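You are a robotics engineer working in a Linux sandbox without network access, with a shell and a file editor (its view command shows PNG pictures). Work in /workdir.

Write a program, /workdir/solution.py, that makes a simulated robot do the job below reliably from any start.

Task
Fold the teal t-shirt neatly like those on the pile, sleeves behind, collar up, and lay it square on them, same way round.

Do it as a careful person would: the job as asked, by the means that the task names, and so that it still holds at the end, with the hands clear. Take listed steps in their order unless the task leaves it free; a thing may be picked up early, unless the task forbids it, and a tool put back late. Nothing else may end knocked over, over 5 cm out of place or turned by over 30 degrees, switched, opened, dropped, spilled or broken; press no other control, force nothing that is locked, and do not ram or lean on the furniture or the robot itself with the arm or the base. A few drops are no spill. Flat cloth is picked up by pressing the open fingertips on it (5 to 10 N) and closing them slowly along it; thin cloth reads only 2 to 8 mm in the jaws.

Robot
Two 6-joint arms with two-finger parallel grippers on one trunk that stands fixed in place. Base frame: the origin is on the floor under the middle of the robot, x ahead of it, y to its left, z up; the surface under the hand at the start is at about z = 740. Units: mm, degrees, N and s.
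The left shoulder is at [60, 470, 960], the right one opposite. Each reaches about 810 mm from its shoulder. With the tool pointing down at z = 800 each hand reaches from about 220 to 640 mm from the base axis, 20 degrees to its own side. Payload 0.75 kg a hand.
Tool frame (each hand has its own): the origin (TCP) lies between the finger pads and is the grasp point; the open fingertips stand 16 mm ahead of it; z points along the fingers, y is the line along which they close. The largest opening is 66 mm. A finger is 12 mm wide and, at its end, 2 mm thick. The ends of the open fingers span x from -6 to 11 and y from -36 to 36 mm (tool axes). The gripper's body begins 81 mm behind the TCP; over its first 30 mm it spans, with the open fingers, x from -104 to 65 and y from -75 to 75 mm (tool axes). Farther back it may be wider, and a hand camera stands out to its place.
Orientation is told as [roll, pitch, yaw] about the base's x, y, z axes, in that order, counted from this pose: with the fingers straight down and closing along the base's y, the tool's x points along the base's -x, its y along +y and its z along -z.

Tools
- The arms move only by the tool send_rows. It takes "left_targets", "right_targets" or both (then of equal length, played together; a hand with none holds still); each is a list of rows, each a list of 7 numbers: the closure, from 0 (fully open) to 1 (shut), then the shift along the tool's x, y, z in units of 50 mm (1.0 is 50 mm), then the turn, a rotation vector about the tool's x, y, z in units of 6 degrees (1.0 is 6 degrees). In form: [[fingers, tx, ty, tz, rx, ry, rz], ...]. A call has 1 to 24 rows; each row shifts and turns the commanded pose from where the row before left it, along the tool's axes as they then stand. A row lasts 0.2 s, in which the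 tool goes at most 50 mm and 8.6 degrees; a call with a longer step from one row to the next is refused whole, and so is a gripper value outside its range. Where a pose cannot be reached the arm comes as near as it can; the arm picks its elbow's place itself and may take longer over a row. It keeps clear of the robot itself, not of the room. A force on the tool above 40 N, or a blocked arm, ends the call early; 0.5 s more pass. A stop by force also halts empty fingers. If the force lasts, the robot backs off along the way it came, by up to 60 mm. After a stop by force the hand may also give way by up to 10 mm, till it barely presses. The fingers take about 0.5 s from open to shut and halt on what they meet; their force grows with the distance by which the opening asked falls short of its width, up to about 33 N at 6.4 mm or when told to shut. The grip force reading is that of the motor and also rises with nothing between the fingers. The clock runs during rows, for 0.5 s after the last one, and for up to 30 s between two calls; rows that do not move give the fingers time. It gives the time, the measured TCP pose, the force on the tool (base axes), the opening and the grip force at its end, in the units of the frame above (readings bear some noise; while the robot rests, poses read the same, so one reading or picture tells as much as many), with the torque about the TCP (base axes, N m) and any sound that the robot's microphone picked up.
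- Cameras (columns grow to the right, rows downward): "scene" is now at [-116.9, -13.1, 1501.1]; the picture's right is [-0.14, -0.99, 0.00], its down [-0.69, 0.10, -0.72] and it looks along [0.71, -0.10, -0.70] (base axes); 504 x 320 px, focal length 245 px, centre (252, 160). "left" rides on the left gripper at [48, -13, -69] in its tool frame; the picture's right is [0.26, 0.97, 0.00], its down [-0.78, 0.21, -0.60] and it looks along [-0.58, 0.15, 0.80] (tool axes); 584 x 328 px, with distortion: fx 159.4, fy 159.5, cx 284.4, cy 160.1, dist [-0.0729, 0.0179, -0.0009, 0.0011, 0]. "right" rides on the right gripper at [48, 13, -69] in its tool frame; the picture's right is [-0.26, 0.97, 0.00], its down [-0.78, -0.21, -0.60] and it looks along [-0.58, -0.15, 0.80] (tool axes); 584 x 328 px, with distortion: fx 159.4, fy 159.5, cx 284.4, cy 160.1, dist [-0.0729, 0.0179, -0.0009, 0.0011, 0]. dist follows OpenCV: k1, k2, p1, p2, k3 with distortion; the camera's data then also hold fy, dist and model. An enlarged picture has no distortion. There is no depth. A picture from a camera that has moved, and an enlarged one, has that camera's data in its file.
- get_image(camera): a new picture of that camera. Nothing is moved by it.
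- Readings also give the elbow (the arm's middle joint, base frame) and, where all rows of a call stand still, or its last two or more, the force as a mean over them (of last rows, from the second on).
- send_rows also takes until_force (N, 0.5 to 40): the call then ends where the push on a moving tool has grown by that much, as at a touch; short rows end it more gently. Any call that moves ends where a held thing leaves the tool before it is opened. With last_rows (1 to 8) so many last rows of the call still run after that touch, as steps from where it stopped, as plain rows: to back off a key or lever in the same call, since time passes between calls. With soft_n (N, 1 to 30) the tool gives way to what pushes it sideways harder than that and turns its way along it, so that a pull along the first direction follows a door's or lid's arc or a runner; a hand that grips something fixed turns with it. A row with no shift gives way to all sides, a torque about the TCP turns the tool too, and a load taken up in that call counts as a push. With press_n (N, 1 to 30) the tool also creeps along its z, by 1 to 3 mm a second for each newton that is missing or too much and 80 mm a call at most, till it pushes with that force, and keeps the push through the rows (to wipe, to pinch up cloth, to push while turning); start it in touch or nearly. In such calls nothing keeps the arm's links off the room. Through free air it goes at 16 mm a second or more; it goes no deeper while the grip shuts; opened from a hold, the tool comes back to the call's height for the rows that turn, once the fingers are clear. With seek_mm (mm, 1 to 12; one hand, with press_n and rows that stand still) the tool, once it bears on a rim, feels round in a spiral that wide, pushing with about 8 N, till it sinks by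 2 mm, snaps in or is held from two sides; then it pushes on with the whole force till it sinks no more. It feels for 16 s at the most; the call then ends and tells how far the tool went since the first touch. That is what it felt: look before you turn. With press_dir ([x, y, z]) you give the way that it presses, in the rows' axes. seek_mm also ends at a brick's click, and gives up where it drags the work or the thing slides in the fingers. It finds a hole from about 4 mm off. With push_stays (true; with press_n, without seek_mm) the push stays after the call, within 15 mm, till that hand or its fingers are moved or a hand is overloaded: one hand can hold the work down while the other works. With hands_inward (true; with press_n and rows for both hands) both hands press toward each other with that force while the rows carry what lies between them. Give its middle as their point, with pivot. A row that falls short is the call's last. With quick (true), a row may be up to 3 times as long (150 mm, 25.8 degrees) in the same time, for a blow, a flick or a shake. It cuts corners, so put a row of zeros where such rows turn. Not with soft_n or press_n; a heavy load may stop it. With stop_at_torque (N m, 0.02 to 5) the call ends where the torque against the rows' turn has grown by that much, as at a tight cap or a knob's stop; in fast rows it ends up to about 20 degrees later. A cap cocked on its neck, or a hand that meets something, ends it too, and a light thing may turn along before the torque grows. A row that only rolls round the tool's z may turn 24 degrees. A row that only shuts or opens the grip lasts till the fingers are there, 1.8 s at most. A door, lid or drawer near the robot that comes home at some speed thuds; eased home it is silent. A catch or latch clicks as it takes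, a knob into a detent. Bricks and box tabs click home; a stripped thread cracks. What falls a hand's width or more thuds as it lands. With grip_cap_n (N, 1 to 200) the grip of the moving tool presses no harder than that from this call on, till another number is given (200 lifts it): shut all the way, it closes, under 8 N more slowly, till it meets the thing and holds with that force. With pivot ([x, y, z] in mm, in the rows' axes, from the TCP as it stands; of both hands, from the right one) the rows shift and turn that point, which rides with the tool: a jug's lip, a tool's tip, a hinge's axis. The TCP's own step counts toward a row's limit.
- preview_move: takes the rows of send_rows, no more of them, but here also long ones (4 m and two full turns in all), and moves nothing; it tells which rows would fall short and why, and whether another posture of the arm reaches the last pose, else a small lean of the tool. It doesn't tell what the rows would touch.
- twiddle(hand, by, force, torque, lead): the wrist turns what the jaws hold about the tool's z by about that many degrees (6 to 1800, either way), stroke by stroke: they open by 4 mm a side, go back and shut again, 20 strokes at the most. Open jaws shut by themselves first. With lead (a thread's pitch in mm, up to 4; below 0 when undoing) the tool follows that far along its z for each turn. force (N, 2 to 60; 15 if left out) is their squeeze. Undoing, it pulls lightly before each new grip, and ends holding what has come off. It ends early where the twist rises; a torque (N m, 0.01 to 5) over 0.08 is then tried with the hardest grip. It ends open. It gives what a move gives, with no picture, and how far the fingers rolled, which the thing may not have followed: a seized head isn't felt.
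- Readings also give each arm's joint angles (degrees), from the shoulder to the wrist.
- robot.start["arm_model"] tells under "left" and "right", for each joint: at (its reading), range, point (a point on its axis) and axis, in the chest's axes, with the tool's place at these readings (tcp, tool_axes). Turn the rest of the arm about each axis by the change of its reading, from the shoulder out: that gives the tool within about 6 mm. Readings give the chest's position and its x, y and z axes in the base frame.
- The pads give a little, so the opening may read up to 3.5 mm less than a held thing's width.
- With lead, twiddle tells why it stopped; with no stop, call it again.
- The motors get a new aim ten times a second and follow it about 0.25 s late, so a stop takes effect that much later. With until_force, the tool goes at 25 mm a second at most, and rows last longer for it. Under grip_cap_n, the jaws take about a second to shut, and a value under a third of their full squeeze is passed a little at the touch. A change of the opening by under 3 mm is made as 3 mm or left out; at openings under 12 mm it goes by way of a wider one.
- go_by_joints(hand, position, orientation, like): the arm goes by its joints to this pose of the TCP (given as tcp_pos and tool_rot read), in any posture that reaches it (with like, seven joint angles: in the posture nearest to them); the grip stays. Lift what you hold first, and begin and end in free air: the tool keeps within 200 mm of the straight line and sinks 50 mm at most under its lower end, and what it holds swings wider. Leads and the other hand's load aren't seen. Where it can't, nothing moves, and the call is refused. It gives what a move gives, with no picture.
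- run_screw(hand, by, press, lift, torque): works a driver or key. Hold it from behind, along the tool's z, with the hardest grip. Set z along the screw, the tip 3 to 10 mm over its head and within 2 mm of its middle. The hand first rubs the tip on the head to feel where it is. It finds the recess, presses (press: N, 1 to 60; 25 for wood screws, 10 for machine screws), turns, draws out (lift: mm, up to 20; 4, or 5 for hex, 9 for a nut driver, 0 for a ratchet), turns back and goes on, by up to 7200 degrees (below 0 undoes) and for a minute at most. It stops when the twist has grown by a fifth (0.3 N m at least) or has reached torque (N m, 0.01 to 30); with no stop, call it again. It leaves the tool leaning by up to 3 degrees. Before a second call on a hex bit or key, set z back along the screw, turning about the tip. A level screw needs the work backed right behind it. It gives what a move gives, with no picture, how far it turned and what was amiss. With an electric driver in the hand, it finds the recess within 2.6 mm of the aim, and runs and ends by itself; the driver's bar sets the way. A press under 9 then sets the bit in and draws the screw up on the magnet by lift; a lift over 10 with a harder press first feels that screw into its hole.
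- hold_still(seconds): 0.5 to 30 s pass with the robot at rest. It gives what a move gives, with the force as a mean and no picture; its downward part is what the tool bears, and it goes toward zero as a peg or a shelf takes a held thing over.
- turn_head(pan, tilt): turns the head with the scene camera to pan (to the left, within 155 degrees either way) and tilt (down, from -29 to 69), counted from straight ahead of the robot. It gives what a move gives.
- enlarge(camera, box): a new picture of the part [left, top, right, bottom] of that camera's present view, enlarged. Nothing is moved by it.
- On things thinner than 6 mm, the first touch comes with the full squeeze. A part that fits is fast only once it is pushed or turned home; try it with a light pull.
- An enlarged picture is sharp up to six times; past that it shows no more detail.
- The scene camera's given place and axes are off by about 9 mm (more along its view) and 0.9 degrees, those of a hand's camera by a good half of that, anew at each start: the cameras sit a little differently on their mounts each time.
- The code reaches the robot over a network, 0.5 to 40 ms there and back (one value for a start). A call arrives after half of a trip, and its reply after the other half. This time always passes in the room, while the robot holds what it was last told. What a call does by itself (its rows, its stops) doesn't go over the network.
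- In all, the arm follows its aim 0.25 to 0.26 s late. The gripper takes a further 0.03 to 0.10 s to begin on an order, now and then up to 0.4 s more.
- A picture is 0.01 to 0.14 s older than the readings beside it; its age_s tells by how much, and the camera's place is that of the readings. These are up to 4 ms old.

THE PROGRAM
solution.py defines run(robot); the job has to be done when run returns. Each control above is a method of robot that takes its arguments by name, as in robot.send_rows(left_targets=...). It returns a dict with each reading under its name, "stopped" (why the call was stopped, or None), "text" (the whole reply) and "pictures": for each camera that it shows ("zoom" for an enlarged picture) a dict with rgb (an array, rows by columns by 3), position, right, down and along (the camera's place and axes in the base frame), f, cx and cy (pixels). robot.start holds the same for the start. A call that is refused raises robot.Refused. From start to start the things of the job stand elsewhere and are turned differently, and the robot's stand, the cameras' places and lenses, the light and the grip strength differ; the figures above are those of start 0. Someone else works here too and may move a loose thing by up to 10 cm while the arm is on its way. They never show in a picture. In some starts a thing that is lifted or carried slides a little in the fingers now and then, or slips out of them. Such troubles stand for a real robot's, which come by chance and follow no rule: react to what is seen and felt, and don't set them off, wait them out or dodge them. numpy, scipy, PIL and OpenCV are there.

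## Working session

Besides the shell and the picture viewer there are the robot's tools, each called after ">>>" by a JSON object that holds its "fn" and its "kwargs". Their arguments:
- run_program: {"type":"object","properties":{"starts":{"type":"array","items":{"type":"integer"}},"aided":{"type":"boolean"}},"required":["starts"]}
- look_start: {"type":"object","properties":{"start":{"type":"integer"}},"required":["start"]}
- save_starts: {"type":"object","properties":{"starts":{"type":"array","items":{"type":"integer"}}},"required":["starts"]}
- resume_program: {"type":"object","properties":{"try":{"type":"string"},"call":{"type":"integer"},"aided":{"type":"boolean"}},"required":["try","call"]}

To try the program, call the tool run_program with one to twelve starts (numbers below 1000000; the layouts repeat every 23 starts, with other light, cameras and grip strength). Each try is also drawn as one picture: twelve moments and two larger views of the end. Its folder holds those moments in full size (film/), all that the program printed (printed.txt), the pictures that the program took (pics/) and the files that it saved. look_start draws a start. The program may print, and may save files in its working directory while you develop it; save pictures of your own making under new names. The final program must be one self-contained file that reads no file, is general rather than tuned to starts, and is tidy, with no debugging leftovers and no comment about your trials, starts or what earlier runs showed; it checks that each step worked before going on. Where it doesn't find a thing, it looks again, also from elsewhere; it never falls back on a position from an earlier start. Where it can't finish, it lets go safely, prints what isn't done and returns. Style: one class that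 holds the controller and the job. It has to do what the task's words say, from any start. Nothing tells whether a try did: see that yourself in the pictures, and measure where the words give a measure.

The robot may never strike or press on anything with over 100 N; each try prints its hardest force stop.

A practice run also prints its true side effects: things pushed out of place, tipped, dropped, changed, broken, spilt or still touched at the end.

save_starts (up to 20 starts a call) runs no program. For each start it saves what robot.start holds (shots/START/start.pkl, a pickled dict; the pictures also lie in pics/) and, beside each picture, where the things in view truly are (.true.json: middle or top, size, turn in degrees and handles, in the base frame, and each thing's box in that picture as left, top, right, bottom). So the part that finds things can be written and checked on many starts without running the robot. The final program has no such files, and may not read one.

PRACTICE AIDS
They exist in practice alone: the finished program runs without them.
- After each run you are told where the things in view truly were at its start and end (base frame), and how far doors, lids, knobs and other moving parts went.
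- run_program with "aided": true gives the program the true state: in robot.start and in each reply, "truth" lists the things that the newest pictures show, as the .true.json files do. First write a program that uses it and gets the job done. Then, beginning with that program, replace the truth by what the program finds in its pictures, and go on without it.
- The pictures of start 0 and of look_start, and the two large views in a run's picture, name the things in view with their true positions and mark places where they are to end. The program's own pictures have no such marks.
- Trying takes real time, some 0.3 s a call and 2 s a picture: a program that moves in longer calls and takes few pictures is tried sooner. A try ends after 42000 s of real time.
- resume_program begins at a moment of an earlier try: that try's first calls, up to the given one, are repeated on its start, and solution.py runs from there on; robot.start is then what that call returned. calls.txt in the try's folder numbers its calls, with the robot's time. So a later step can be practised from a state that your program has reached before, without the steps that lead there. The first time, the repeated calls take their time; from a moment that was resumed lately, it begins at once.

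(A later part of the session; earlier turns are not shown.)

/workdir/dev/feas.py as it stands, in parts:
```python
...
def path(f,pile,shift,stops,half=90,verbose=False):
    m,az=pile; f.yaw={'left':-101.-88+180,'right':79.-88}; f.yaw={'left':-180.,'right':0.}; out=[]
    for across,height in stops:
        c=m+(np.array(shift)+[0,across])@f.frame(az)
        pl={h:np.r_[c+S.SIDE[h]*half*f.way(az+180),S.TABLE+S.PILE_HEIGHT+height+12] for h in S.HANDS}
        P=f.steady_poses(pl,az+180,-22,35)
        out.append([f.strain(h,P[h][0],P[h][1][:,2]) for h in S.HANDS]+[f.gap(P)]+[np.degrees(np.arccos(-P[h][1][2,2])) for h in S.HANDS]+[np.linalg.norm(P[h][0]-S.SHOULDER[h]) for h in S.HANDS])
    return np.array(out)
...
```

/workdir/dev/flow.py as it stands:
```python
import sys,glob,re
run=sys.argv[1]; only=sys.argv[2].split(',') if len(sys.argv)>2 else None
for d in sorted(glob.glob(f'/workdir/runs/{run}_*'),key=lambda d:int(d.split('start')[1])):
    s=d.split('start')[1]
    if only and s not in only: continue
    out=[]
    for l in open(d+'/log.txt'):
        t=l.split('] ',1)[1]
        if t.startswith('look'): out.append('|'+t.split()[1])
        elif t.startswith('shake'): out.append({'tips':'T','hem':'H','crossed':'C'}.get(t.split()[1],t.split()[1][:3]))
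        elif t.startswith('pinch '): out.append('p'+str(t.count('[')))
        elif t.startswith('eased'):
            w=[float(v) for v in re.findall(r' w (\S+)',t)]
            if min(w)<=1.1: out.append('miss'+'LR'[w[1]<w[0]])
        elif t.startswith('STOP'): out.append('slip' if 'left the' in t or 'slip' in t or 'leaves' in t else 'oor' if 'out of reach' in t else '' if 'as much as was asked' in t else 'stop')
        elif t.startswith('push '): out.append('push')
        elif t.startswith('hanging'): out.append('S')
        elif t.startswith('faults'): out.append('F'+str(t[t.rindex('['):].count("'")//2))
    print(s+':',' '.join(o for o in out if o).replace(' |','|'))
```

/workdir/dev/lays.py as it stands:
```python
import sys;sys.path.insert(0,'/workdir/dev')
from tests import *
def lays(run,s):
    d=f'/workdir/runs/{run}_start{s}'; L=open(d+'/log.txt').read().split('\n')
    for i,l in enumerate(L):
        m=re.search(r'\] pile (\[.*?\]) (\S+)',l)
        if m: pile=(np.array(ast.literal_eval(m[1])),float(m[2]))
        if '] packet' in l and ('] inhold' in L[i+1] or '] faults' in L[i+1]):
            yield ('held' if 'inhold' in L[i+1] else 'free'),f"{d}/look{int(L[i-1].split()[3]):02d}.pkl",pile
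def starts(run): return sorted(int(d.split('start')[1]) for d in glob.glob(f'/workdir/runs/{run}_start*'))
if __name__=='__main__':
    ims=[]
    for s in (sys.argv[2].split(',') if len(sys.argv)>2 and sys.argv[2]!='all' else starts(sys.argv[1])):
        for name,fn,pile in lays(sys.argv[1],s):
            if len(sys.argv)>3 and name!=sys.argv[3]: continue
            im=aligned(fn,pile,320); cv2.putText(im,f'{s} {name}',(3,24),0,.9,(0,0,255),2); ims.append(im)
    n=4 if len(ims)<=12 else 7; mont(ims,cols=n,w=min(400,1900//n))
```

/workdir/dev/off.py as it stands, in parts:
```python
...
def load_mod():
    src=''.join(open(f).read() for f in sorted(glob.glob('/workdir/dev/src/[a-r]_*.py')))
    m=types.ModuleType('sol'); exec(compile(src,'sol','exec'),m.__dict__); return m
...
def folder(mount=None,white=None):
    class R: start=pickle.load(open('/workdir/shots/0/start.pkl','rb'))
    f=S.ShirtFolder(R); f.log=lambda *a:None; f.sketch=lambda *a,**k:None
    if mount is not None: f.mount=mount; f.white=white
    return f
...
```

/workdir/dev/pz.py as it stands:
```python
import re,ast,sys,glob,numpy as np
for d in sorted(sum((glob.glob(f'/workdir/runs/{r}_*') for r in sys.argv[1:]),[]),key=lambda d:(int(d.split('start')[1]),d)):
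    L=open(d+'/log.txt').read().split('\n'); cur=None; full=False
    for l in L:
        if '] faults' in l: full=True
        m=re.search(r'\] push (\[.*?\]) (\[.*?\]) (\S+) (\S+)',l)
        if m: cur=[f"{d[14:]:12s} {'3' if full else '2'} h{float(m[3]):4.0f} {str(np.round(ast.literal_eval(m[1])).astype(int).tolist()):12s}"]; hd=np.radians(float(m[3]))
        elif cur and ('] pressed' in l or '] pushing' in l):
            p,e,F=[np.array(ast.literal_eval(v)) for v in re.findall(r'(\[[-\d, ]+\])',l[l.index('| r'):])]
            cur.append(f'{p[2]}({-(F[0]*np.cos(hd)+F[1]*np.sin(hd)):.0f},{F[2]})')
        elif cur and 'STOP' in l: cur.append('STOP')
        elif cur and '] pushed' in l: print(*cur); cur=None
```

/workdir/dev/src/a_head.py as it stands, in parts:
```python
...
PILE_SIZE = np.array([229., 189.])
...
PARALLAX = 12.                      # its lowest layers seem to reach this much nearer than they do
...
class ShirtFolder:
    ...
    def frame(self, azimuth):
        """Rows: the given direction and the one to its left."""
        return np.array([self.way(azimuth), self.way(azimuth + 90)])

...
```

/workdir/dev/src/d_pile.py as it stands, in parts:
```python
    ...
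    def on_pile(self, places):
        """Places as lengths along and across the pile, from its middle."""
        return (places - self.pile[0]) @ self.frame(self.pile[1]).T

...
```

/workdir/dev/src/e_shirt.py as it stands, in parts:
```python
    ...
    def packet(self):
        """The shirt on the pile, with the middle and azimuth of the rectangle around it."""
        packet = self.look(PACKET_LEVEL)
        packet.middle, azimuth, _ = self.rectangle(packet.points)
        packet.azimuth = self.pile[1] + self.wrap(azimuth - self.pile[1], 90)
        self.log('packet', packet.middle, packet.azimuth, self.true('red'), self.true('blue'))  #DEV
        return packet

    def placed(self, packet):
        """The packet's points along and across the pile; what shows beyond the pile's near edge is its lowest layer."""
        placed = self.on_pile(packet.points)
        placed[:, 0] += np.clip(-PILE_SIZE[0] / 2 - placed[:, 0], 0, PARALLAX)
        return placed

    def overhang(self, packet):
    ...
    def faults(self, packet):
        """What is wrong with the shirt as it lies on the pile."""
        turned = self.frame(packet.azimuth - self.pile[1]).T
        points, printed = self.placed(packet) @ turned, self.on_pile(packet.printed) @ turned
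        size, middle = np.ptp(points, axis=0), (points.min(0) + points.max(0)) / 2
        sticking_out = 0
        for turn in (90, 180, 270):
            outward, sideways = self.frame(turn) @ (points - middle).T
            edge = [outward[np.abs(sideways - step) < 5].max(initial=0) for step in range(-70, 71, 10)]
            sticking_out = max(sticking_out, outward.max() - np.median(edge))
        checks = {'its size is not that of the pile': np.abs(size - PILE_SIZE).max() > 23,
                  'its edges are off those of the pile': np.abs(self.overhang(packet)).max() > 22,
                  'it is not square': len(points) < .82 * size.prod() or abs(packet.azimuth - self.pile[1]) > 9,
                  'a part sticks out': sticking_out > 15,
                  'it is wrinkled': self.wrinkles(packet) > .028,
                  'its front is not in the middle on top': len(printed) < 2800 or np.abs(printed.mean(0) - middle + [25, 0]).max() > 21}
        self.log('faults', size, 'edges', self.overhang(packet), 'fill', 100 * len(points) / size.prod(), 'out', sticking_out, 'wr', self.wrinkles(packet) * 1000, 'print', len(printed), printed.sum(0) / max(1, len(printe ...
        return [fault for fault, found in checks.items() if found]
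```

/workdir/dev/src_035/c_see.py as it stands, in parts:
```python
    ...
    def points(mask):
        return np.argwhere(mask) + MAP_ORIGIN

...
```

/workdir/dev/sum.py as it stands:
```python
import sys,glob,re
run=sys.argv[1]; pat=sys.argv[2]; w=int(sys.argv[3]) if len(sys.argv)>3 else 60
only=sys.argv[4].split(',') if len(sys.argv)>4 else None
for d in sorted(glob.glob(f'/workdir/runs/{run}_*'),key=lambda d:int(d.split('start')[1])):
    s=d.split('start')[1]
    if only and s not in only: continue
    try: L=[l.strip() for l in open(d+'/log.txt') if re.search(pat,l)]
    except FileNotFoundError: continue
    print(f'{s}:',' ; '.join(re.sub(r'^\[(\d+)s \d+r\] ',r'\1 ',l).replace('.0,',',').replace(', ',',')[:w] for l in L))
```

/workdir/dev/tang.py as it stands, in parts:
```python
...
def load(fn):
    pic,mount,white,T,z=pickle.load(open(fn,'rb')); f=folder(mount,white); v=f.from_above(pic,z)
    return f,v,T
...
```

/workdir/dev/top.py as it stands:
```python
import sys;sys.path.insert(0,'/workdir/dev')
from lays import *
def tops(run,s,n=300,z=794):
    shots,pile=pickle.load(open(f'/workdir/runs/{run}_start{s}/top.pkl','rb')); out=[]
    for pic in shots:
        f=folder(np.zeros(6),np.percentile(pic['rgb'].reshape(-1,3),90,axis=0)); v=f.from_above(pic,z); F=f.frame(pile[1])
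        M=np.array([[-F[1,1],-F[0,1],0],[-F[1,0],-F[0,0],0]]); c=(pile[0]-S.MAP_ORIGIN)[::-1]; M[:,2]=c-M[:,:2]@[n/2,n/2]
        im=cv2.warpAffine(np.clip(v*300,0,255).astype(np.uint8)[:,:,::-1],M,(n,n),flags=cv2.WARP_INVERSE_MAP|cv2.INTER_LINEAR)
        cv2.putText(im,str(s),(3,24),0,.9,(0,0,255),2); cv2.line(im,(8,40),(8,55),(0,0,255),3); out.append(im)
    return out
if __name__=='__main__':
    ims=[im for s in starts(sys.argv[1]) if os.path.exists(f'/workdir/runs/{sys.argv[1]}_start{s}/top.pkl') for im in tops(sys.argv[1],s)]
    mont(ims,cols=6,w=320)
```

```bash
cd /workdir; cat > dev/flt.py <<'E'
import sys;sys.path.insert(0,'/workdir/dev')
from lays import *
for run in sys.argv[1:]:
  for s in starts(run):
    for name,fn,pile in lays(run,s):
        if name!='free': continue
        pic,mount,white,T,z=pickle.load(open(fn,'rb')); f=folder(mount,white)
        f.photograph=lambda *a,**k:pic; f.overview=pic; f.turn_head=lambda *a,**k:None; f.pile=pile
        out=[]; f.log=lambda *a:out.append([np.round(v).astype(int).tolist() if isinstance(v,(np.ndarray,np.floating,float)) else v for v in a])
        os.chdir('/tmp'); f.faults(f.packet()); print(run,s,*out[-1][1:])
E
python3 dev/flt.py 033 034 035 | cut -c1-200; python3 dev/mock2.py 2>&1 | tail -5
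```

```text
033 0 [238, 182] edges [[0, 7], [10, 2]] fill 86 out 14 wr 17 print 4581 [-21, 7] []
033 1 [237, 190] edges [[10, 7], [14, 12]] fill 85 out 7 wr 16 print 4410 [-30, 4] []
033 3 [231, 182] edges [[7, 5], [1, 7]] fill 88 out 10 wr 15 print 4440 [-22, -3] []
033 4 [228, 198] edges [[1, -11], [2, 4]] fill 87 out 3 wr 15 print 3826 [-25, 12] []
033 5 [231, 195] edges [[0, -3], [6, 1]] fill 86 out 14 wr 19 print 4260 [-23, 6] []
033 6 [230, 201] edges [[1, -5], [3, 7]] fill 86 out 8 wr 17 print 4458 [-22, 6] []
033 8 [233, 199] edges [[0, -6], [3, 4]] fill 85 out 15 wr 23 print 4045 [-2, 19] ['a part sticks out', 'its front is not in the middle on top']
033 9 [227, 186] edges [[0, 3], [-3, 1]] fill 87 out 17 wr 22 print 4208 [-22, -4] ['a part sticks out']
033 13 [216, 204] edges [[1, -9], [-12, 9]] fill 90 out 5 wr 18 print 3906 [-26, 1] []
033 15 [224, 184] edges [[6, 11], [0, 5]] fill 91 out 3 wr 20 print 4681 [-26, 1] []
033 16 [230, 188] edges [[4, 3], [11, 7]] fill 91 out 3 wr 16 print 4268 [-31, 5] []
034 0 [230, 183] edges [[0, 9], [1, 3]] fill 88 out 14 wr 17 print 4116 [-26, 1] []
034 1 [246, 180] edges [[3, 18], [19, 12]] fill 85 out 2 wr 17 print 4315 [-28, 0] []
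034 3 [226, 187] edges [[6, 3], [1, 5]] fill 89 out 6 wr 17 print 4490 [-16, 1] []
034 5 [239, 233] edges [[0, -33], [13, 7]] fill 78 out 22 wr 21 print 3358 [-24, 21] ['its size is not that of the pile', 'its edges are off those of the pile', 'it is not square', 'a part sticks out'
034 6 [223, 193] edges [[0, -1], [-8, 9]] fill 93 out 6 wr 15 print 4419 [-21, 5] []
034 9 [225, 176] edges [[9, 23], [5, 11]] fill 89 out 2 wr 24 print 3924 [-26, 0] ['its edges are off those of the pile']
034 10 [232, 171] edges [[-5, 15], [-2, -2]] fill 88 out 11 wr 31 print 4280 [-16, 3] ['it is wrinkled']
034 16 [285, 178] edges [[-21, 21], [25, 41]] fill 77 out 26 wr 58 print 3263 [-23, -24] ['its size is not that of the pile', 'its edges are off those of the pile', 'it is not square', 'a part sticks 
035 0 [226, 187] edges [[0, 8], [0, 8]] fill 89 out 10 wr 19 print 4176 [-23, -1] []
035 1 [221, 183] edges [[10, 13], [1, 7]] fill 89 out 5 wr 14 print 4199 [-19, -1] []
035 3 [231, 195] edges [[0, -4], [-4, 8]] fill 86 out 9 wr 13 print 4444 [-28, 0] []
035 4 [225, 188] edges [[3, -7], [2, -7]] fill 88 out 10 wr 21 print 4296 [-20, 8] []
035 5 [235, 191] edges [[0, -6], [5, -3]] fill 88 out 10 wr 19 print 4499 [-32, 11] []
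035 6 [226, 201] edges [[0, -11], [-3, 1]] fill 85 out 12 wr 16 print 3695 [-17, 13] []
035 8 [222, 196] edges [[-10, -12], [-16, 5]] fill 91 out 3 wr 27 print 4233 [-24, 11] []
035 9 [228, 187] edges [[0, 12], [-2, 10]] fill 87 out 12 wr 23 print 4573 [-21, -1] []
035 10 [229, 172] edges [[0, 14], [0, -1]] fill 88 out 3 wr 29 print 4026 [-25, 4] ['it is wrinkled']
035 13 [230, 184] edges [[0, 3], [1, -1]] fill 88 out 4 wr 20 print 3514 [-23, 6] []
035 15 [241, 179] edges [[0, 16], [15, 4]] fill 84 out 9 wr 23 print 4081 [-23, -9] []
035 16 [264, 170] edges [[-20, 21], [17, 3]] fill 89 out 4 wr 31 print 3598 [-12, 7] ['its size is not that of the pile', 'it is wrinkled']
[345] packet [359.0, -214.0] -25.0 None None
Not done: the pile is not back in its place
None
time 344.59999999999985 calls 191
4.608693838119507
```

```bash
cd /workdir; python3 - <<'E'
def sub(f,a,b):
    p='/workdir/dev/src/'+f; s=open(p).read(); assert s.count(a)==1,(f,a,s.count(a)); open(p,'w').write(s.replace(a,b))
sub('e_shirt.py','''    def placed(self, packet):
        """The packet's points along and across the pile; what shows beyond the pile's near edge is its lowest layer."""
        placed = self.on_pile(packet.points)
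        placed[:, 0] += np.clip(-PILE_SIZE[0] / 2 - placed[:, 0], 0, PARALLAX)
        return placed
''','''    def side(self, points, azimuth):
        """How far the bulk of one side of a rectangle of points lies from the origin, and how far its outermost point."""
        outward, sideways = self.frame(azimuth) @ points.T
        return np.median([outward[np.abs(sideways - step) < 5].max(initial=0) for step in range(-70, 71, 10)]), outward.max()

    def placed(self, packet):
        """The packet's points along and across the pile. What shows beyond the near side is the lowest layer."""
        placed = self.on_pile(packet.points)
        placed[:, 0] += np.clip(-min(PILE_SIZE[0] / 2, self.side(placed, 180)[0]) - placed[:, 0], 0, PARALLAX)
        return placed
''')
sub('e_shirt.py','''        sticking_out = 0
        for turn in (90, 180, 270):
            outward, sideways = self.frame(turn) @ (points - middle).T
            edge = [outward[np.abs(sideways - step) < 5].max(initial=0) for step in range(-70, 71, 10)]
            sticking_out = max(sticking_out, outward.max() - np.median(edge))
''','''        sticking_out = max(np.ptp(self.side(points - middle, turn)) for turn in (90, 180, 270))
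''')
E
sh dev/build.sh; python3 dev/flt.py 033 035 | cut -c1-150
```

```text
982 solution.py
033 0 [236, 182] edges [[2, 7], [10, 2]] fill 87 out 12 wr 17 print 4581 [-22, 7] []
033 1 [232, 190] edges [[15, 7], [14, 12]] fill 87 out 7 wr 16 print 4410 [-32, 4] []
033 3 [229, 182] edges [[11, 5], [1, 7]] fill 89 out 9 wr 15 print 4440 [-23, -3] []
033 4 [228, 198] edges [[9, -11], [2, 4]] fill 87 out 3 wr 15 print 3826 [-25, 12] []
033 5 [226, 195] edges [[4, -3], [6, 1]] fill 88 out 9 wr 19 print 4260 [-25, 6] []
033 6 [222, 201] edges [[10, -5], [3, 7]] fill 89 out 7 wr 17 print 4458 [-26, 6] []
033 8 [233, 199] edges [[0, -6], [3, 4]] fill 85 out 16 wr 23 print 4045 [-2, 19] ['a part sticks out', 'its front is not in the middle on top']
033 9 [219, 186] edges [[8, 3], [-3, 1]] fill 90 out 9 wr 22 print 4208 [-26, -4] []
033 13 [213, 204] edges [[9, -9], [-12, 9]] fill 91 out 3 wr 18 print 3906 [-27, 1] []
033 15 [223, 184] edges [[6, 11], [0, 5]] fill 92 out 3 wr 20 print 4681 [-26, 1] []
033 16 [229, 188] edges [[11, 3], [11, 7]] fill 91 out 2 wr 16 print 4268 [-32, 5] []
035 0 [216, 187] edges [[10, 8], [0, 8]] fill 93 out 3 wr 19 print 4176 [-28, -1] []
035 1 [221, 183] edges [[11, 13], [1, 7]] fill 90 out 5 wr 14 print 4199 [-19, -1] []
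035 3 [226, 195] edges [[6, -4], [-4, 8]] fill 88 out 4 wr 13 print 4444 [-31, 0] []
035 4 [224, 188] edges [[7, -7], [2, -7]] fill 88 out 10 wr 21 print 4296 [-20, 8] []
035 5 [234, 191] edges [[0, -6], [5, -3]] fill 88 out 10 wr 19 print 4499 [-32, 11] []
035 6 [218, 201] edges [[9, -11], [-3, 1]] fill 89 out 4 wr 16 print 3695 [-21, 13] []
035 8 [222, 196] edges [[-10, -12], [-16, 5]] fill 91 out 3 wr 27 print 4233 [-24, 11] []
035 9 [222, 187] edges [[4, 12], [-2, 10]] fill 89 out 9 wr 23 print 4573 [-23, -1] []
035 10 [229, 172] edges [[0, 14], [0, -1]] fill 88 out 3 wr 29 print 4026 [-25, 4] ['it is wrinkled']
035 13 [230, 184] edges [[1, 3], [1, -1]] fill 88 out 4 wr 20 print 3514 [-23, 6] []
035 15 [233, 179] edges [[11, 16], [15, 4]] fill 87 out 2 wr 23 print 4081 [-27, -9] []
035 16 [264, 170] edges [[-20, 21], [17, 3]] fill 89 out 4 wr 31 print 3598 [-12, 7] ['its size is not that of the pile', 'it is wrinkled']
```

```bash
cd /workdir; ls runs | sed 's/.*start//' | sort -n | uniq -c | tr '\n' ';'; echo; ls shots | sort -n | tr '\n' ' '; for s in 2 7 11 12 14 17 18 19; do ls -d runs/*start$s 2>/dev/null | tr '\n' ' '; done
```

```text
     24 0;     18 1;      2 2;     14 3;     13 4;     11 5;     11 6;      2 7;     11 8;     10 9;     12 10;      1 12;     15 13;      2 14;     11 15;     12 16;      4 17;      1 18;      4 19;
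0 1 2 3 4 5 6 7 8 9 10 11 12 13 14 15 16 17 18 19 runs/025_start2 runs/026_start2 runs/025_start7 runs/026_start7 runs/006_start12 runs/025_start14 runs/026_start14 runs/006_start17 runs/010_start17 runs/018_start17 runs/019_start17 runs/018_start18 runs/006_start19 runs/018_start19 runs/019_start19 runs/021_start19 
```

>>> {"fn": "run_program", "kwargs": {"starts": [2,7,11,12,14,17,18,19,6,24,33,31], "aided": true}}

```text
start 2: the program ran to its end; ended at 155 s after 109 calls; force stops 0; side effects: none; picture: runs/036_start2/film.png
truly, at the start (base frame, mm): teal crew t-shirt middle [351.0, 133.0, 768.0], its own corners (two of the hem, then the upper outer ends) [[290.0, 159.0, 742.0], [308.0, 68.0, 742.0], [335.0, 38.0, 741.0], [317.0, 220.0, 741.0]], the middle of its top edge [447.0, 101.0, 742.0], 20% lying open; folded red crew t-shirt middle [332.0, -241.0, 771.0], turned -121.0 degrees; folded blue crew t-shirt middle [335.0, -249.0, 750.0], turned -124.0 degrees
truly, at the end (base frame, mm): teal crew t-shirt middle [333.0, -242.0, 792.0], its own corners (two of the hem, then the upper outer ends) [[441.0, -280.0, 784.0], [404.0, -336.0, 782.0], [383.0, -233.0, 782.0], [333.0, -297.0, 793.0]], the middle of its top edge [428.0, -285.0, 788.0], 29% lying open

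start 7: the program ran to its end; ended at 157 s after 108 calls; force stops 0; side effects: none; picture: runs/036_start7/film.png
truly, at the start (base frame, mm): teal crew t-shirt middle [454.0, 164.0, 768.0], its own corners (two of the hem, then the upper outer ends) [[394.0, 190.0, 742.0], [410.0, 100.0, 742.0], [436.0, 69.0, 741.0], [422.0, 251.0, 741.0]], the middle of its top edge [550.0, 129.0, 742.0], 21% lying open; folded red crew t-shirt middle [369.0, -194.0, 771.0], turned -104.0 degrees; folded blue crew t-shirt middle [377.0, -206.0, 750.0], turned -106.0 degrees
truly, at the end (base frame, mm): teal crew t-shirt middle [366.0, -187.0, 794.0], its own corners (two of the hem, then the upper outer ends) [[486.0, -182.0, 783.0], [458.0, -232.0, 783.0], [383.0, -144.0, 783.0], [387.0, -227.0, 790.0]], the middle of its top edge [470.0, -216.0, 790.0], 27% lying open

start 11: the program ran to its end; ended at 171 s after 116 calls; force stops 0; side effects: none; picture: runs/036_start11/film.png
truly, at the start (base frame, mm): teal crew t-shirt middle [396.0, 158.0, 768.0], its own corners (two of the hem, then the upper outer ends) [[336.0, 185.0, 742.0], [351.0, 95.0, 742.0], [377.0, 63.0, 741.0], [365.0, 246.0, 741.0]], the middle of its top edge [491.0, 122.0, 742.0], 20% lying open; folded red crew t-shirt middle [431.0, -178.0, 771.0], turned -102.0 degrees; folded blue crew t-shirt middle [439.0, -191.0, 750.0], turned -104.0 degrees
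truly, at the end (base frame, mm): teal crew t-shirt middle [421.0, -171.0, 794.0], its own corners (two of the hem, then the upper outer ends) [[499.0, -173.0, 783.0], [522.0, -224.0, 783.0], [458.0, -128.0, 783.0], [453.0, -214.0, 793.0]], the middle of its top edge [529.0, -194.0, 783.0], 27% lying open

start 12: the program ran to its end; ended at 203 s after 142 calls; force stops 0; side effects: none; picture: runs/036_start12/film.png
truly, at the start (base frame, mm): teal crew t-shirt middle [439.0, 64.0, 768.0], its own corners (two of the hem, then the upper outer ends) [[374.0, 65.0, 742.0], [424.0, -11.0, 742.0], [461.0, -30.0, 741.0], [375.0, 132.0, 741.0]], the middle of its top edge [541.0, 71.0, 742.0], 20% lying open; folded red crew t-shirt middle [327.0, -251.0, 771.0], turned -80.0 degrees; folded blue crew t-shirt middle [341.0, -251.0, 750.0], turned -83.0 degrees
truly, at the end (base frame, mm): teal crew t-shirt middle [309.0, -261.0, 795.0], its own corners (two of the hem, then the upper outer ends) [[403.0, -228.0, 783.0], [424.0, -276.0, 784.0], [378.0, -199.0, 782.0], [311.0, -315.0, 798.0]], the middle of its top edge [413.0, -258.0, 789.0], 24% lying open

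start 14: the program ran to its end; ended at 160 s after 108 calls; force stops 0; side effects: none; picture: runs/036_start14/film.png
truly, at the start (base frame, mm): teal crew t-shirt middle [368.0, 125.0, 768.0], its own corners (two of the hem, then the upper outer ends) [[313.0, 161.0, 742.0], [314.0, 70.0, 742.0], [335.0, 34.0, 741.0], [351.0, 217.0, 741.0]], the middle of its top edge [457.0, 75.0, 742.0], 20% lying open; folded red crew t-shirt middle [355.0, -246.0, 771.0], turned -119.0 degrees; folded blue crew t-shirt middle [359.0, -253.0, 750.0], turned -121.0 degrees
truly, at the end (base frame, mm): teal crew t-shirt middle [352.0, -242.0, 794.0], its own corners (two of the hem, then the upper outer ends) [[447.0, -279.0, 783.0], [401.0, -318.0, 783.0], [371.0, -220.0, 786.0], [375.0, -305.0, 795.0]], the middle of its top edge [453.0, -301.0, 786.0], 29% lying open

start 17: the program ran to its end; ended at 193 s after 136 calls; force stops 0; side effects: none; picture: runs/036_start17/film.png
truly, at the start (base frame, mm): teal crew t-shirt middle [381.0, 117.0, 768.0], its own corners (two of the hem, then the upper outer ends) [[319.0, 137.0, 742.0], [344.0, 49.0, 742.0], [374.0, 21.0, 741.0], [340.0, 201.0, 741.0]], the middle of its top edge [480.0, 94.0, 742.0], 20% lying open; folded red crew t-shirt middle [469.0, -318.0, 771.0], turned -77.0 degrees; folded blue crew t-shirt middle [483.0, -317.0, 750.0], turned -80.0 degrees
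truly, at the end (base frame, mm): teal crew t-shirt middle [497.0, -318.0, 793.0], its own corners (two of the hem, then the upper outer ends) [[592.0, -265.0, 783.0], [602.0, -309.0, 783.0], [502.0, -256.0, 783.0], [535.0, -349.0, 791.0]], the middle of its top edge [602.0, -294.0, 788.0], 27% lying open

start 18: the program ran to its end; ended at 201 s after 134 calls; force stops 0; side effects: none; picture: runs/036_start18/film.png
truly, at the start (base frame, mm): teal crew t-shirt middle [461.0, 157.0, 768.0], its own corners (two of the hem, then the upper outer ends) [[396.0, 159.0, 742.0], [445.0, 81.0, 742.0], [481.0, 62.0, 741.0], [399.0, 226.0, 741.0]], the middle of its top edge [563.0, 161.0, 742.0], 21% lying open; folded red crew t-shirt middle [426.0, -256.0, 771.0], turned -82.0 degrees; folded blue crew t-shirt middle [440.0, -258.0, 750.0], turned -85.0 degrees
truly, at the end (base frame, mm): teal crew t-shirt middle [431.0, -248.0, 794.0], its own corners (two of the hem, then the upper outer ends) [[534.0, -203.0, 783.0], [507.0, -239.0, 783.0], [432.0, -193.0, 782.0], [483.0, -285.0, 798.0]], the middle of its top edge [538.0, -223.0, 784.0], 27% lying open

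start 19: the program ran to its end; ended at 194 s after 135 calls; force stops 0; side effects: none; picture: runs/036_start19/film.png
truly, at the start (base frame, mm): teal crew t-shirt middle [427.0, 85.0, 768.0], its own corners (two of the hem, then the upper outer ends) [[362.0, 82.0, 742.0], [417.0, 8.0, 742.0], [454.0, -8.0, 741.0], [359.0, 149.0, 741.0]], the middle of its top edge [528.0, 97.0, 742.0], 20% lying open; folded red crew t-shirt middle [470.0, -212.0, 771.0], turned -72.0 degrees; folded blue crew t-shirt middle [483.0, -212.0, 750.0], turned -75.0 degrees
truly, at the end (base frame, mm): teal crew t-shirt middle [486.0, -187.0, 794.0], its own corners (two of the hem, then the upper outer ends) [[571.0, -106.0, 783.0], [545.0, -172.0, 783.0], [481.0, -143.0, 783.0], [540.0, -200.0, 798.0]], the middle of its top edge [592.0, -142.0, 785.0], 29% lying open

start 6: the program ran to its end; ended at 196 s after 140 calls; force stops 0; side effects: none; picture: runs/036_start6/film.png
truly, at the start (base frame, mm): teal crew t-shirt middle [325.0, 105.0, 768.0], its own corners (two of the hem, then the upper outer ends) [[267.0, 136.0, 742.0], [277.0, 45.0, 742.0], [301.0, 11.0, 741.0], [299.0, 195.0, 741.0]], the middle of its top edge [419.0, 64.0, 742.0], 20% lying open; folded red crew t-shirt middle [446.0, -388.0, 771.0], turned -72.0 degrees; folded blue crew t-shirt middle [459.0, -388.0, 750.0], turned -74.0 degrees
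truly, at the end (base frame, mm): teal crew t-shirt middle [450.0, -385.0, 792.0], its own corners (two of the hem, then the upper outer ends) [[532.0, -309.0, 783.0], [526.0, -370.0, 783.0], [438.0, -348.0, 783.0], [507.0, -402.0, 791.0]], the middle of its top edge [559.0, -332.0, 783.0], 30% lying open; folded red crew t-shirt middle [457.0, -378.0, 771.0], turned -64.0 degrees; folded blue crew t-shirt middle [468.0, -380.0, 750.0], turned -66.0 degrees

start 24: the program ran to its end; ended at 184 s after 135 calls; force stops 1, the hardest at 45 N; side effects: none; picture: runs/036_start24/film.png
truly, at the start (base frame, mm): teal crew t-shirt middle [426.0, 18.0, 768.0], its own corners (two of the hem, then the upper outer ends) [[361.0, 27.0, 742.0], [400.0, -55.0, 742.0], [434.0, -78.0, 741.0], [371.0, 94.0, 741.0]], the middle of its top edge [527.0, 10.0, 742.0], 20% lying open; folded red crew t-shirt middle [323.0, -269.0, 771.0], turned -105.0 degrees; folded blue crew t-shirt middle [330.0, -280.0, 750.0], turned -108.0 degrees
truly, at the end (base frame, mm): teal crew t-shirt middle [338.0, -260.0, 792.0], its own corners (two of the hem, then the upper outer ends) [[444.0, -282.0, 783.0], [430.0, -308.0, 783.0], [368.0, -220.0, 783.0], [335.0, -306.0, 790.0]], the middle of its top edge [444.0, -288.0, 793.0], 27% lying open

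start 33: the program ran to its end; ended at 240 s after 177 calls; force stops 0; side effects: none; picture: runs/036_start33/film.png
truly, at the start (base frame, mm): teal crew t-shirt middle [557.0, 186.0, 768.0], its own corners (two of the hem, then the upper outer ends) [[498.0, 214.0, 742.0], [511.0, 123.0, 742.0], [537.0, 91.0, 741.0], [527.0, 274.0, 741.0]], the middle of its top edge [652.0, 149.0, 742.0], 21% lying open; folded red crew t-shirt middle [542.0, -304.0, 771.0], turned -103.0 degrees; folded blue crew t-shirt middle [550.0, -317.0, 750.0], turned -105.0 degrees
truly, at the end (base frame, mm): teal crew t-shirt middle [541.0, -300.0, 794.0], its own corners (two of the hem, then the upper outer ends) [[647.0, -325.0, 783.0], [625.0, -340.0, 783.0], [575.0, -257.0, 783.0], [559.0, -352.0, 793.0]], the middle of its top edge [627.0, -367.0, 790.0], 26% lying open; yellow wide-footed mug middle [3.0, 737.0, 772.0], turned 30.0 degrees

start 31: the program ran to its end; ended at 197 s after 137 calls; force stops 0; side effects: none; picture: runs/036_start31/film.png
truly, at the start (base frame, mm): teal crew t-shirt middle [411.0, 115.0, 768.0], its own corners (two of the hem, then the upper outer ends) [[346.0, 117.0, 742.0], [395.0, 39.0, 742.0], [431.0, 20.0, 741.0], [349.0, 184.0, 741.0]], the middle of its top edge [513.0, 119.0, 742.0], 20% lying open
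truly, at the end (base frame, mm): teal crew t-shirt middle [422.0, -393.0, 793.0], its own corners (two of the hem, then the upper outer ends) [[538.0, -370.0, 783.0], [494.0, -439.0, 783.0], [449.0, -371.0, 783.0], [455.0, -433.0, 797.0]], the middle of its top edge [536.0, -407.0, 783.0], 30% lying open; folded red crew t-shirt middle [433.0, -395.0, 771.0], turned -100.0 degrees; folded blue crew t-shirt middle [442.0, -396.0, 750.0], turned -104.0 degrees
```

```bash
cd /workdir; python3 dev/flow.py 036 | cut -c1-220; python3 dev/sum.py 036 'inhold|faults' 330 | sed 's/\([0-9]\.[0-9]\)[0-9]*/\1/g'; cat runs/036_start*/printed.txt | head; python3 dev/pz.py 036 | cut -c1-200
```

```text
2: |1 T p2|2 H p2|3 p2 oor|4 p2 S|5|6 F0
6: |1 T p2|2 H p2|3 p2 oor|4 push|5 p2 S|6|7 F0 push|8
7: |1 T p2|2 H p2|3 p2 oor|4 p2 S|5|6 F0
11: |1 T p2|2 H p2|3 p2 oor|4 p2 S|5|6|7 F0
12: |1 T p2|2 H p2|3 p2 oor|4 push|5 p2 S|6|7|8 F0 push|9
14: |1 T p2|2 H p2|3 p2 oor|4 p2 S|5|6 F0
17: |1 T p2|2 H p2|3 p2 oor|4 push|5 p2 S|6|7 F0 push|8
18: |1 T p2|2 H p2|3 p2 oor|4 push|5 p2 S|6 oor|7 F0 push|8
19: |1 T p2|2 H p2|3 p2 oor|4 push|5 p2 S|6 oor|7 F0 push|8
24: |1 T p2|2 H p2|3 p2 oor|4 push stop|5 p2 S|6|7 F0 push|8
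31: |1 T p2|2 H p2|3 p2 oor|4 push|5 p2 S|6|7 F0 push|8
33: |1 p1 missR|2 T p2|3 H p2 missL|4 H p2|5 p2 oor|6 push|7 p2 S|8|9 F0 push|10 push|11
2: 139 inhold [[12.5,-1.5],[2.7,-6.1]] 17.2 ; 148 faults [218.6,194.3] edges [[12.2,-3.2],[-2.7,2.3]] fill 90.9 out 5.0 wr 16.1 print 4433 [-32.1,16.1] []
6: 161 inhold [[-6.7,-7.3],[-1.6,-7.5]] 16.5 ; 170 faults [230.1,194.7] edges [[-6.7,-7.4],[-5.2,-1.7]] fill 91.0 out 7.4 wr 16.2 print 4728 [-20.2,10.9] []
7: 141 inhold [[6.5,9.3],[3.8,-4.7]] 18.2 ; 150 faults [220.8,188.6] edges [[6.5,7.9],[-0.3,7.0]] fill 89.0 out 6.5 wr 16.0 print 4184 [-32.3,2.6] []
11: 142 inhold [[19.3,9.0],[22.5,-6.4]] 15.3 ; 154 inhold [[-0.3,9.4],[2.3,-9.0]] 17.6 ; 164 faults [216.5,191.5] edges [[-2.8,8.8],[-3.6,4.4]] fill 87.5 out 7.7 wr 15.1 print 4009 [-24.6,0.5] []
12: 159 inhold [[23.4,22.1],[26.9,6.0]] 21.6 ; 171 inhold [[8.1,5.5],[10.7,-6.0]] 21.3 ; 180 faults [240.7,171.3] edges [[8.1,0.0],[6.3,-2.8]] fill 82.9 out 6.8 wr 25.7 print 4396 [-34.9,-6.3] []
14: 144 inhold [[7.6,0.3],[7.8,2.7]] 14.1 ; 153 faults [213.6,192.1] edges [[7.2,-1.6],[-6.9,3.6]] fill 94.5 out 1.6 wr 14.5 print 4437 [-19.8,14.6] []
17: 157 inhold [[13.9,8.9],[2.4,-9.5]] 17.3 ; 166 faults [218.6,180.4] edges [[14.7,7.7],[2.1,4.2]] fill 93.0 out 3.7 wr 17.6 print 4093 [-25.2,-3.3] []
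18: 166 inhold [[12.8,18.0],[-9.3,-2.2]] 23.2 ; 176 faults [217,180.6] edges [[12.3,15.5],[2.1,5.3]] fill 90.4 out 4.5 wr 21.6 print 4226 [-24.9,2.6] []
19: 160 inhold [[10,12.0],[11,-4.0]] 16.0 ; 169 faults [231,191.0] edges [[10,11.0],[12,13.0]] fill 89.5 out 8.0 wr 15.1 print 4164 [-23.4,4.0] []
24: 153 inhold [[12.8,16.7],[8.2,1.5]] 19.2 ; 161 faults [222.6,182.0] edges [[13.8,10.7],[8,12.9]] fill 93.2 out 5.4 wr 17.7 print 4716 [-30.2,5.8] []
31: 164 inhold [[0.3,-8.8],[-2.3,-1.5]] 18.2 ; 172 faults [215.4,210.1] edges [[1.6,-9.5],[-6.9,6.9]] fill 89.0 out 10.4 wr 16.8 print 4446 [-23.6,10.0] []
33: 190 inhold [[0,-0.8],[3.2,-9.7]] 24.1 ; 203 faults [228.7,187.4] edges [[3.4,-6.3],[-0.8,-3.5]] fill 88.1 out 7.8 wr 22.2 print 4670 [-35.2,6.0] []
036_start6   2 h 107 [432, -488]  743(1,11) 743(2,2) 743(1,1) 744(0,1) 743(1,3) 743(1,3)
036_start6   3 h 247 [452, -90]   744(-9,6) 743(5,0) 744(4,0) 743(4,-1) 743(3,0) 743(2,0)
036_start12  2 h  99 [296, -352]  743(2,5) 744(15,15) 746(2,0) 745(1,1)
036_start12  3 h 249 [312, -57]   739(5,9) 742(4,1) 742(3,2) 742(4,1)
036_start17  2 h 102 [456, -412]  745(2,6) 746(3,1) 745(-0,-1) 746(1,1) 745(2,4)
036_start17  3 h 264 [431, -46]   748(-4,7) 754(3,1) 757(7,5) 760(4,5) 760(0,6)
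036_start18  2 h  99 [424, -349]  748(2,9) 748(1,1) 748(1,1) 748(1,2)
036_start18  3 h 280 [391, -43]   745(-8,6) 746(8,3) 748(6,3) 748(6,2)
036_start19  2 h 106 [456, -311]  743(0,4) 742(2,1) 742(2,1) 742(4,3)
036_start19  3 h 272 [419, -47]   749(-6,4) 747(6,2) 747(5,2) 747(4,2)
036_start24  2 h  76 [291, -354]  747(3,7) STOP 747(0,8) 748(2,4) 748(1,1)
036_start24  3 h 258 [373, -107]  743(-3,7) 741(4,1) 742(4,1) 742(3,0)
036_start31  2 h  78 [380, -465]  742(2,6) 741(1,2) 743(2,3) 749(1,1) 745(1,1)
036_start31  3 h 234 [534, -126]  745(-1,7) 745(4,-1) 745(6,2) 745(2,2) 745(4,3)
036_start33  2 h 167 [636, -361]  747(2,9) 751(-2,0) 754(4,4) 755(4,5) 754(3,7)
036_start33  3 h -36 [314, -188]  742(1,5) 744(3,0) 744(1,1) 744(3,5) 744(2,1)
036_start33  3 h  65 [537, -431]  743(2,5) 743(2,2) 743(4,2)
```

```bash
cd /workdir; python3 dev/lays.py 036 all free; cp pics/a.png pics/b.png; python3 dev/top.py 036
```

```text
(no output)
```

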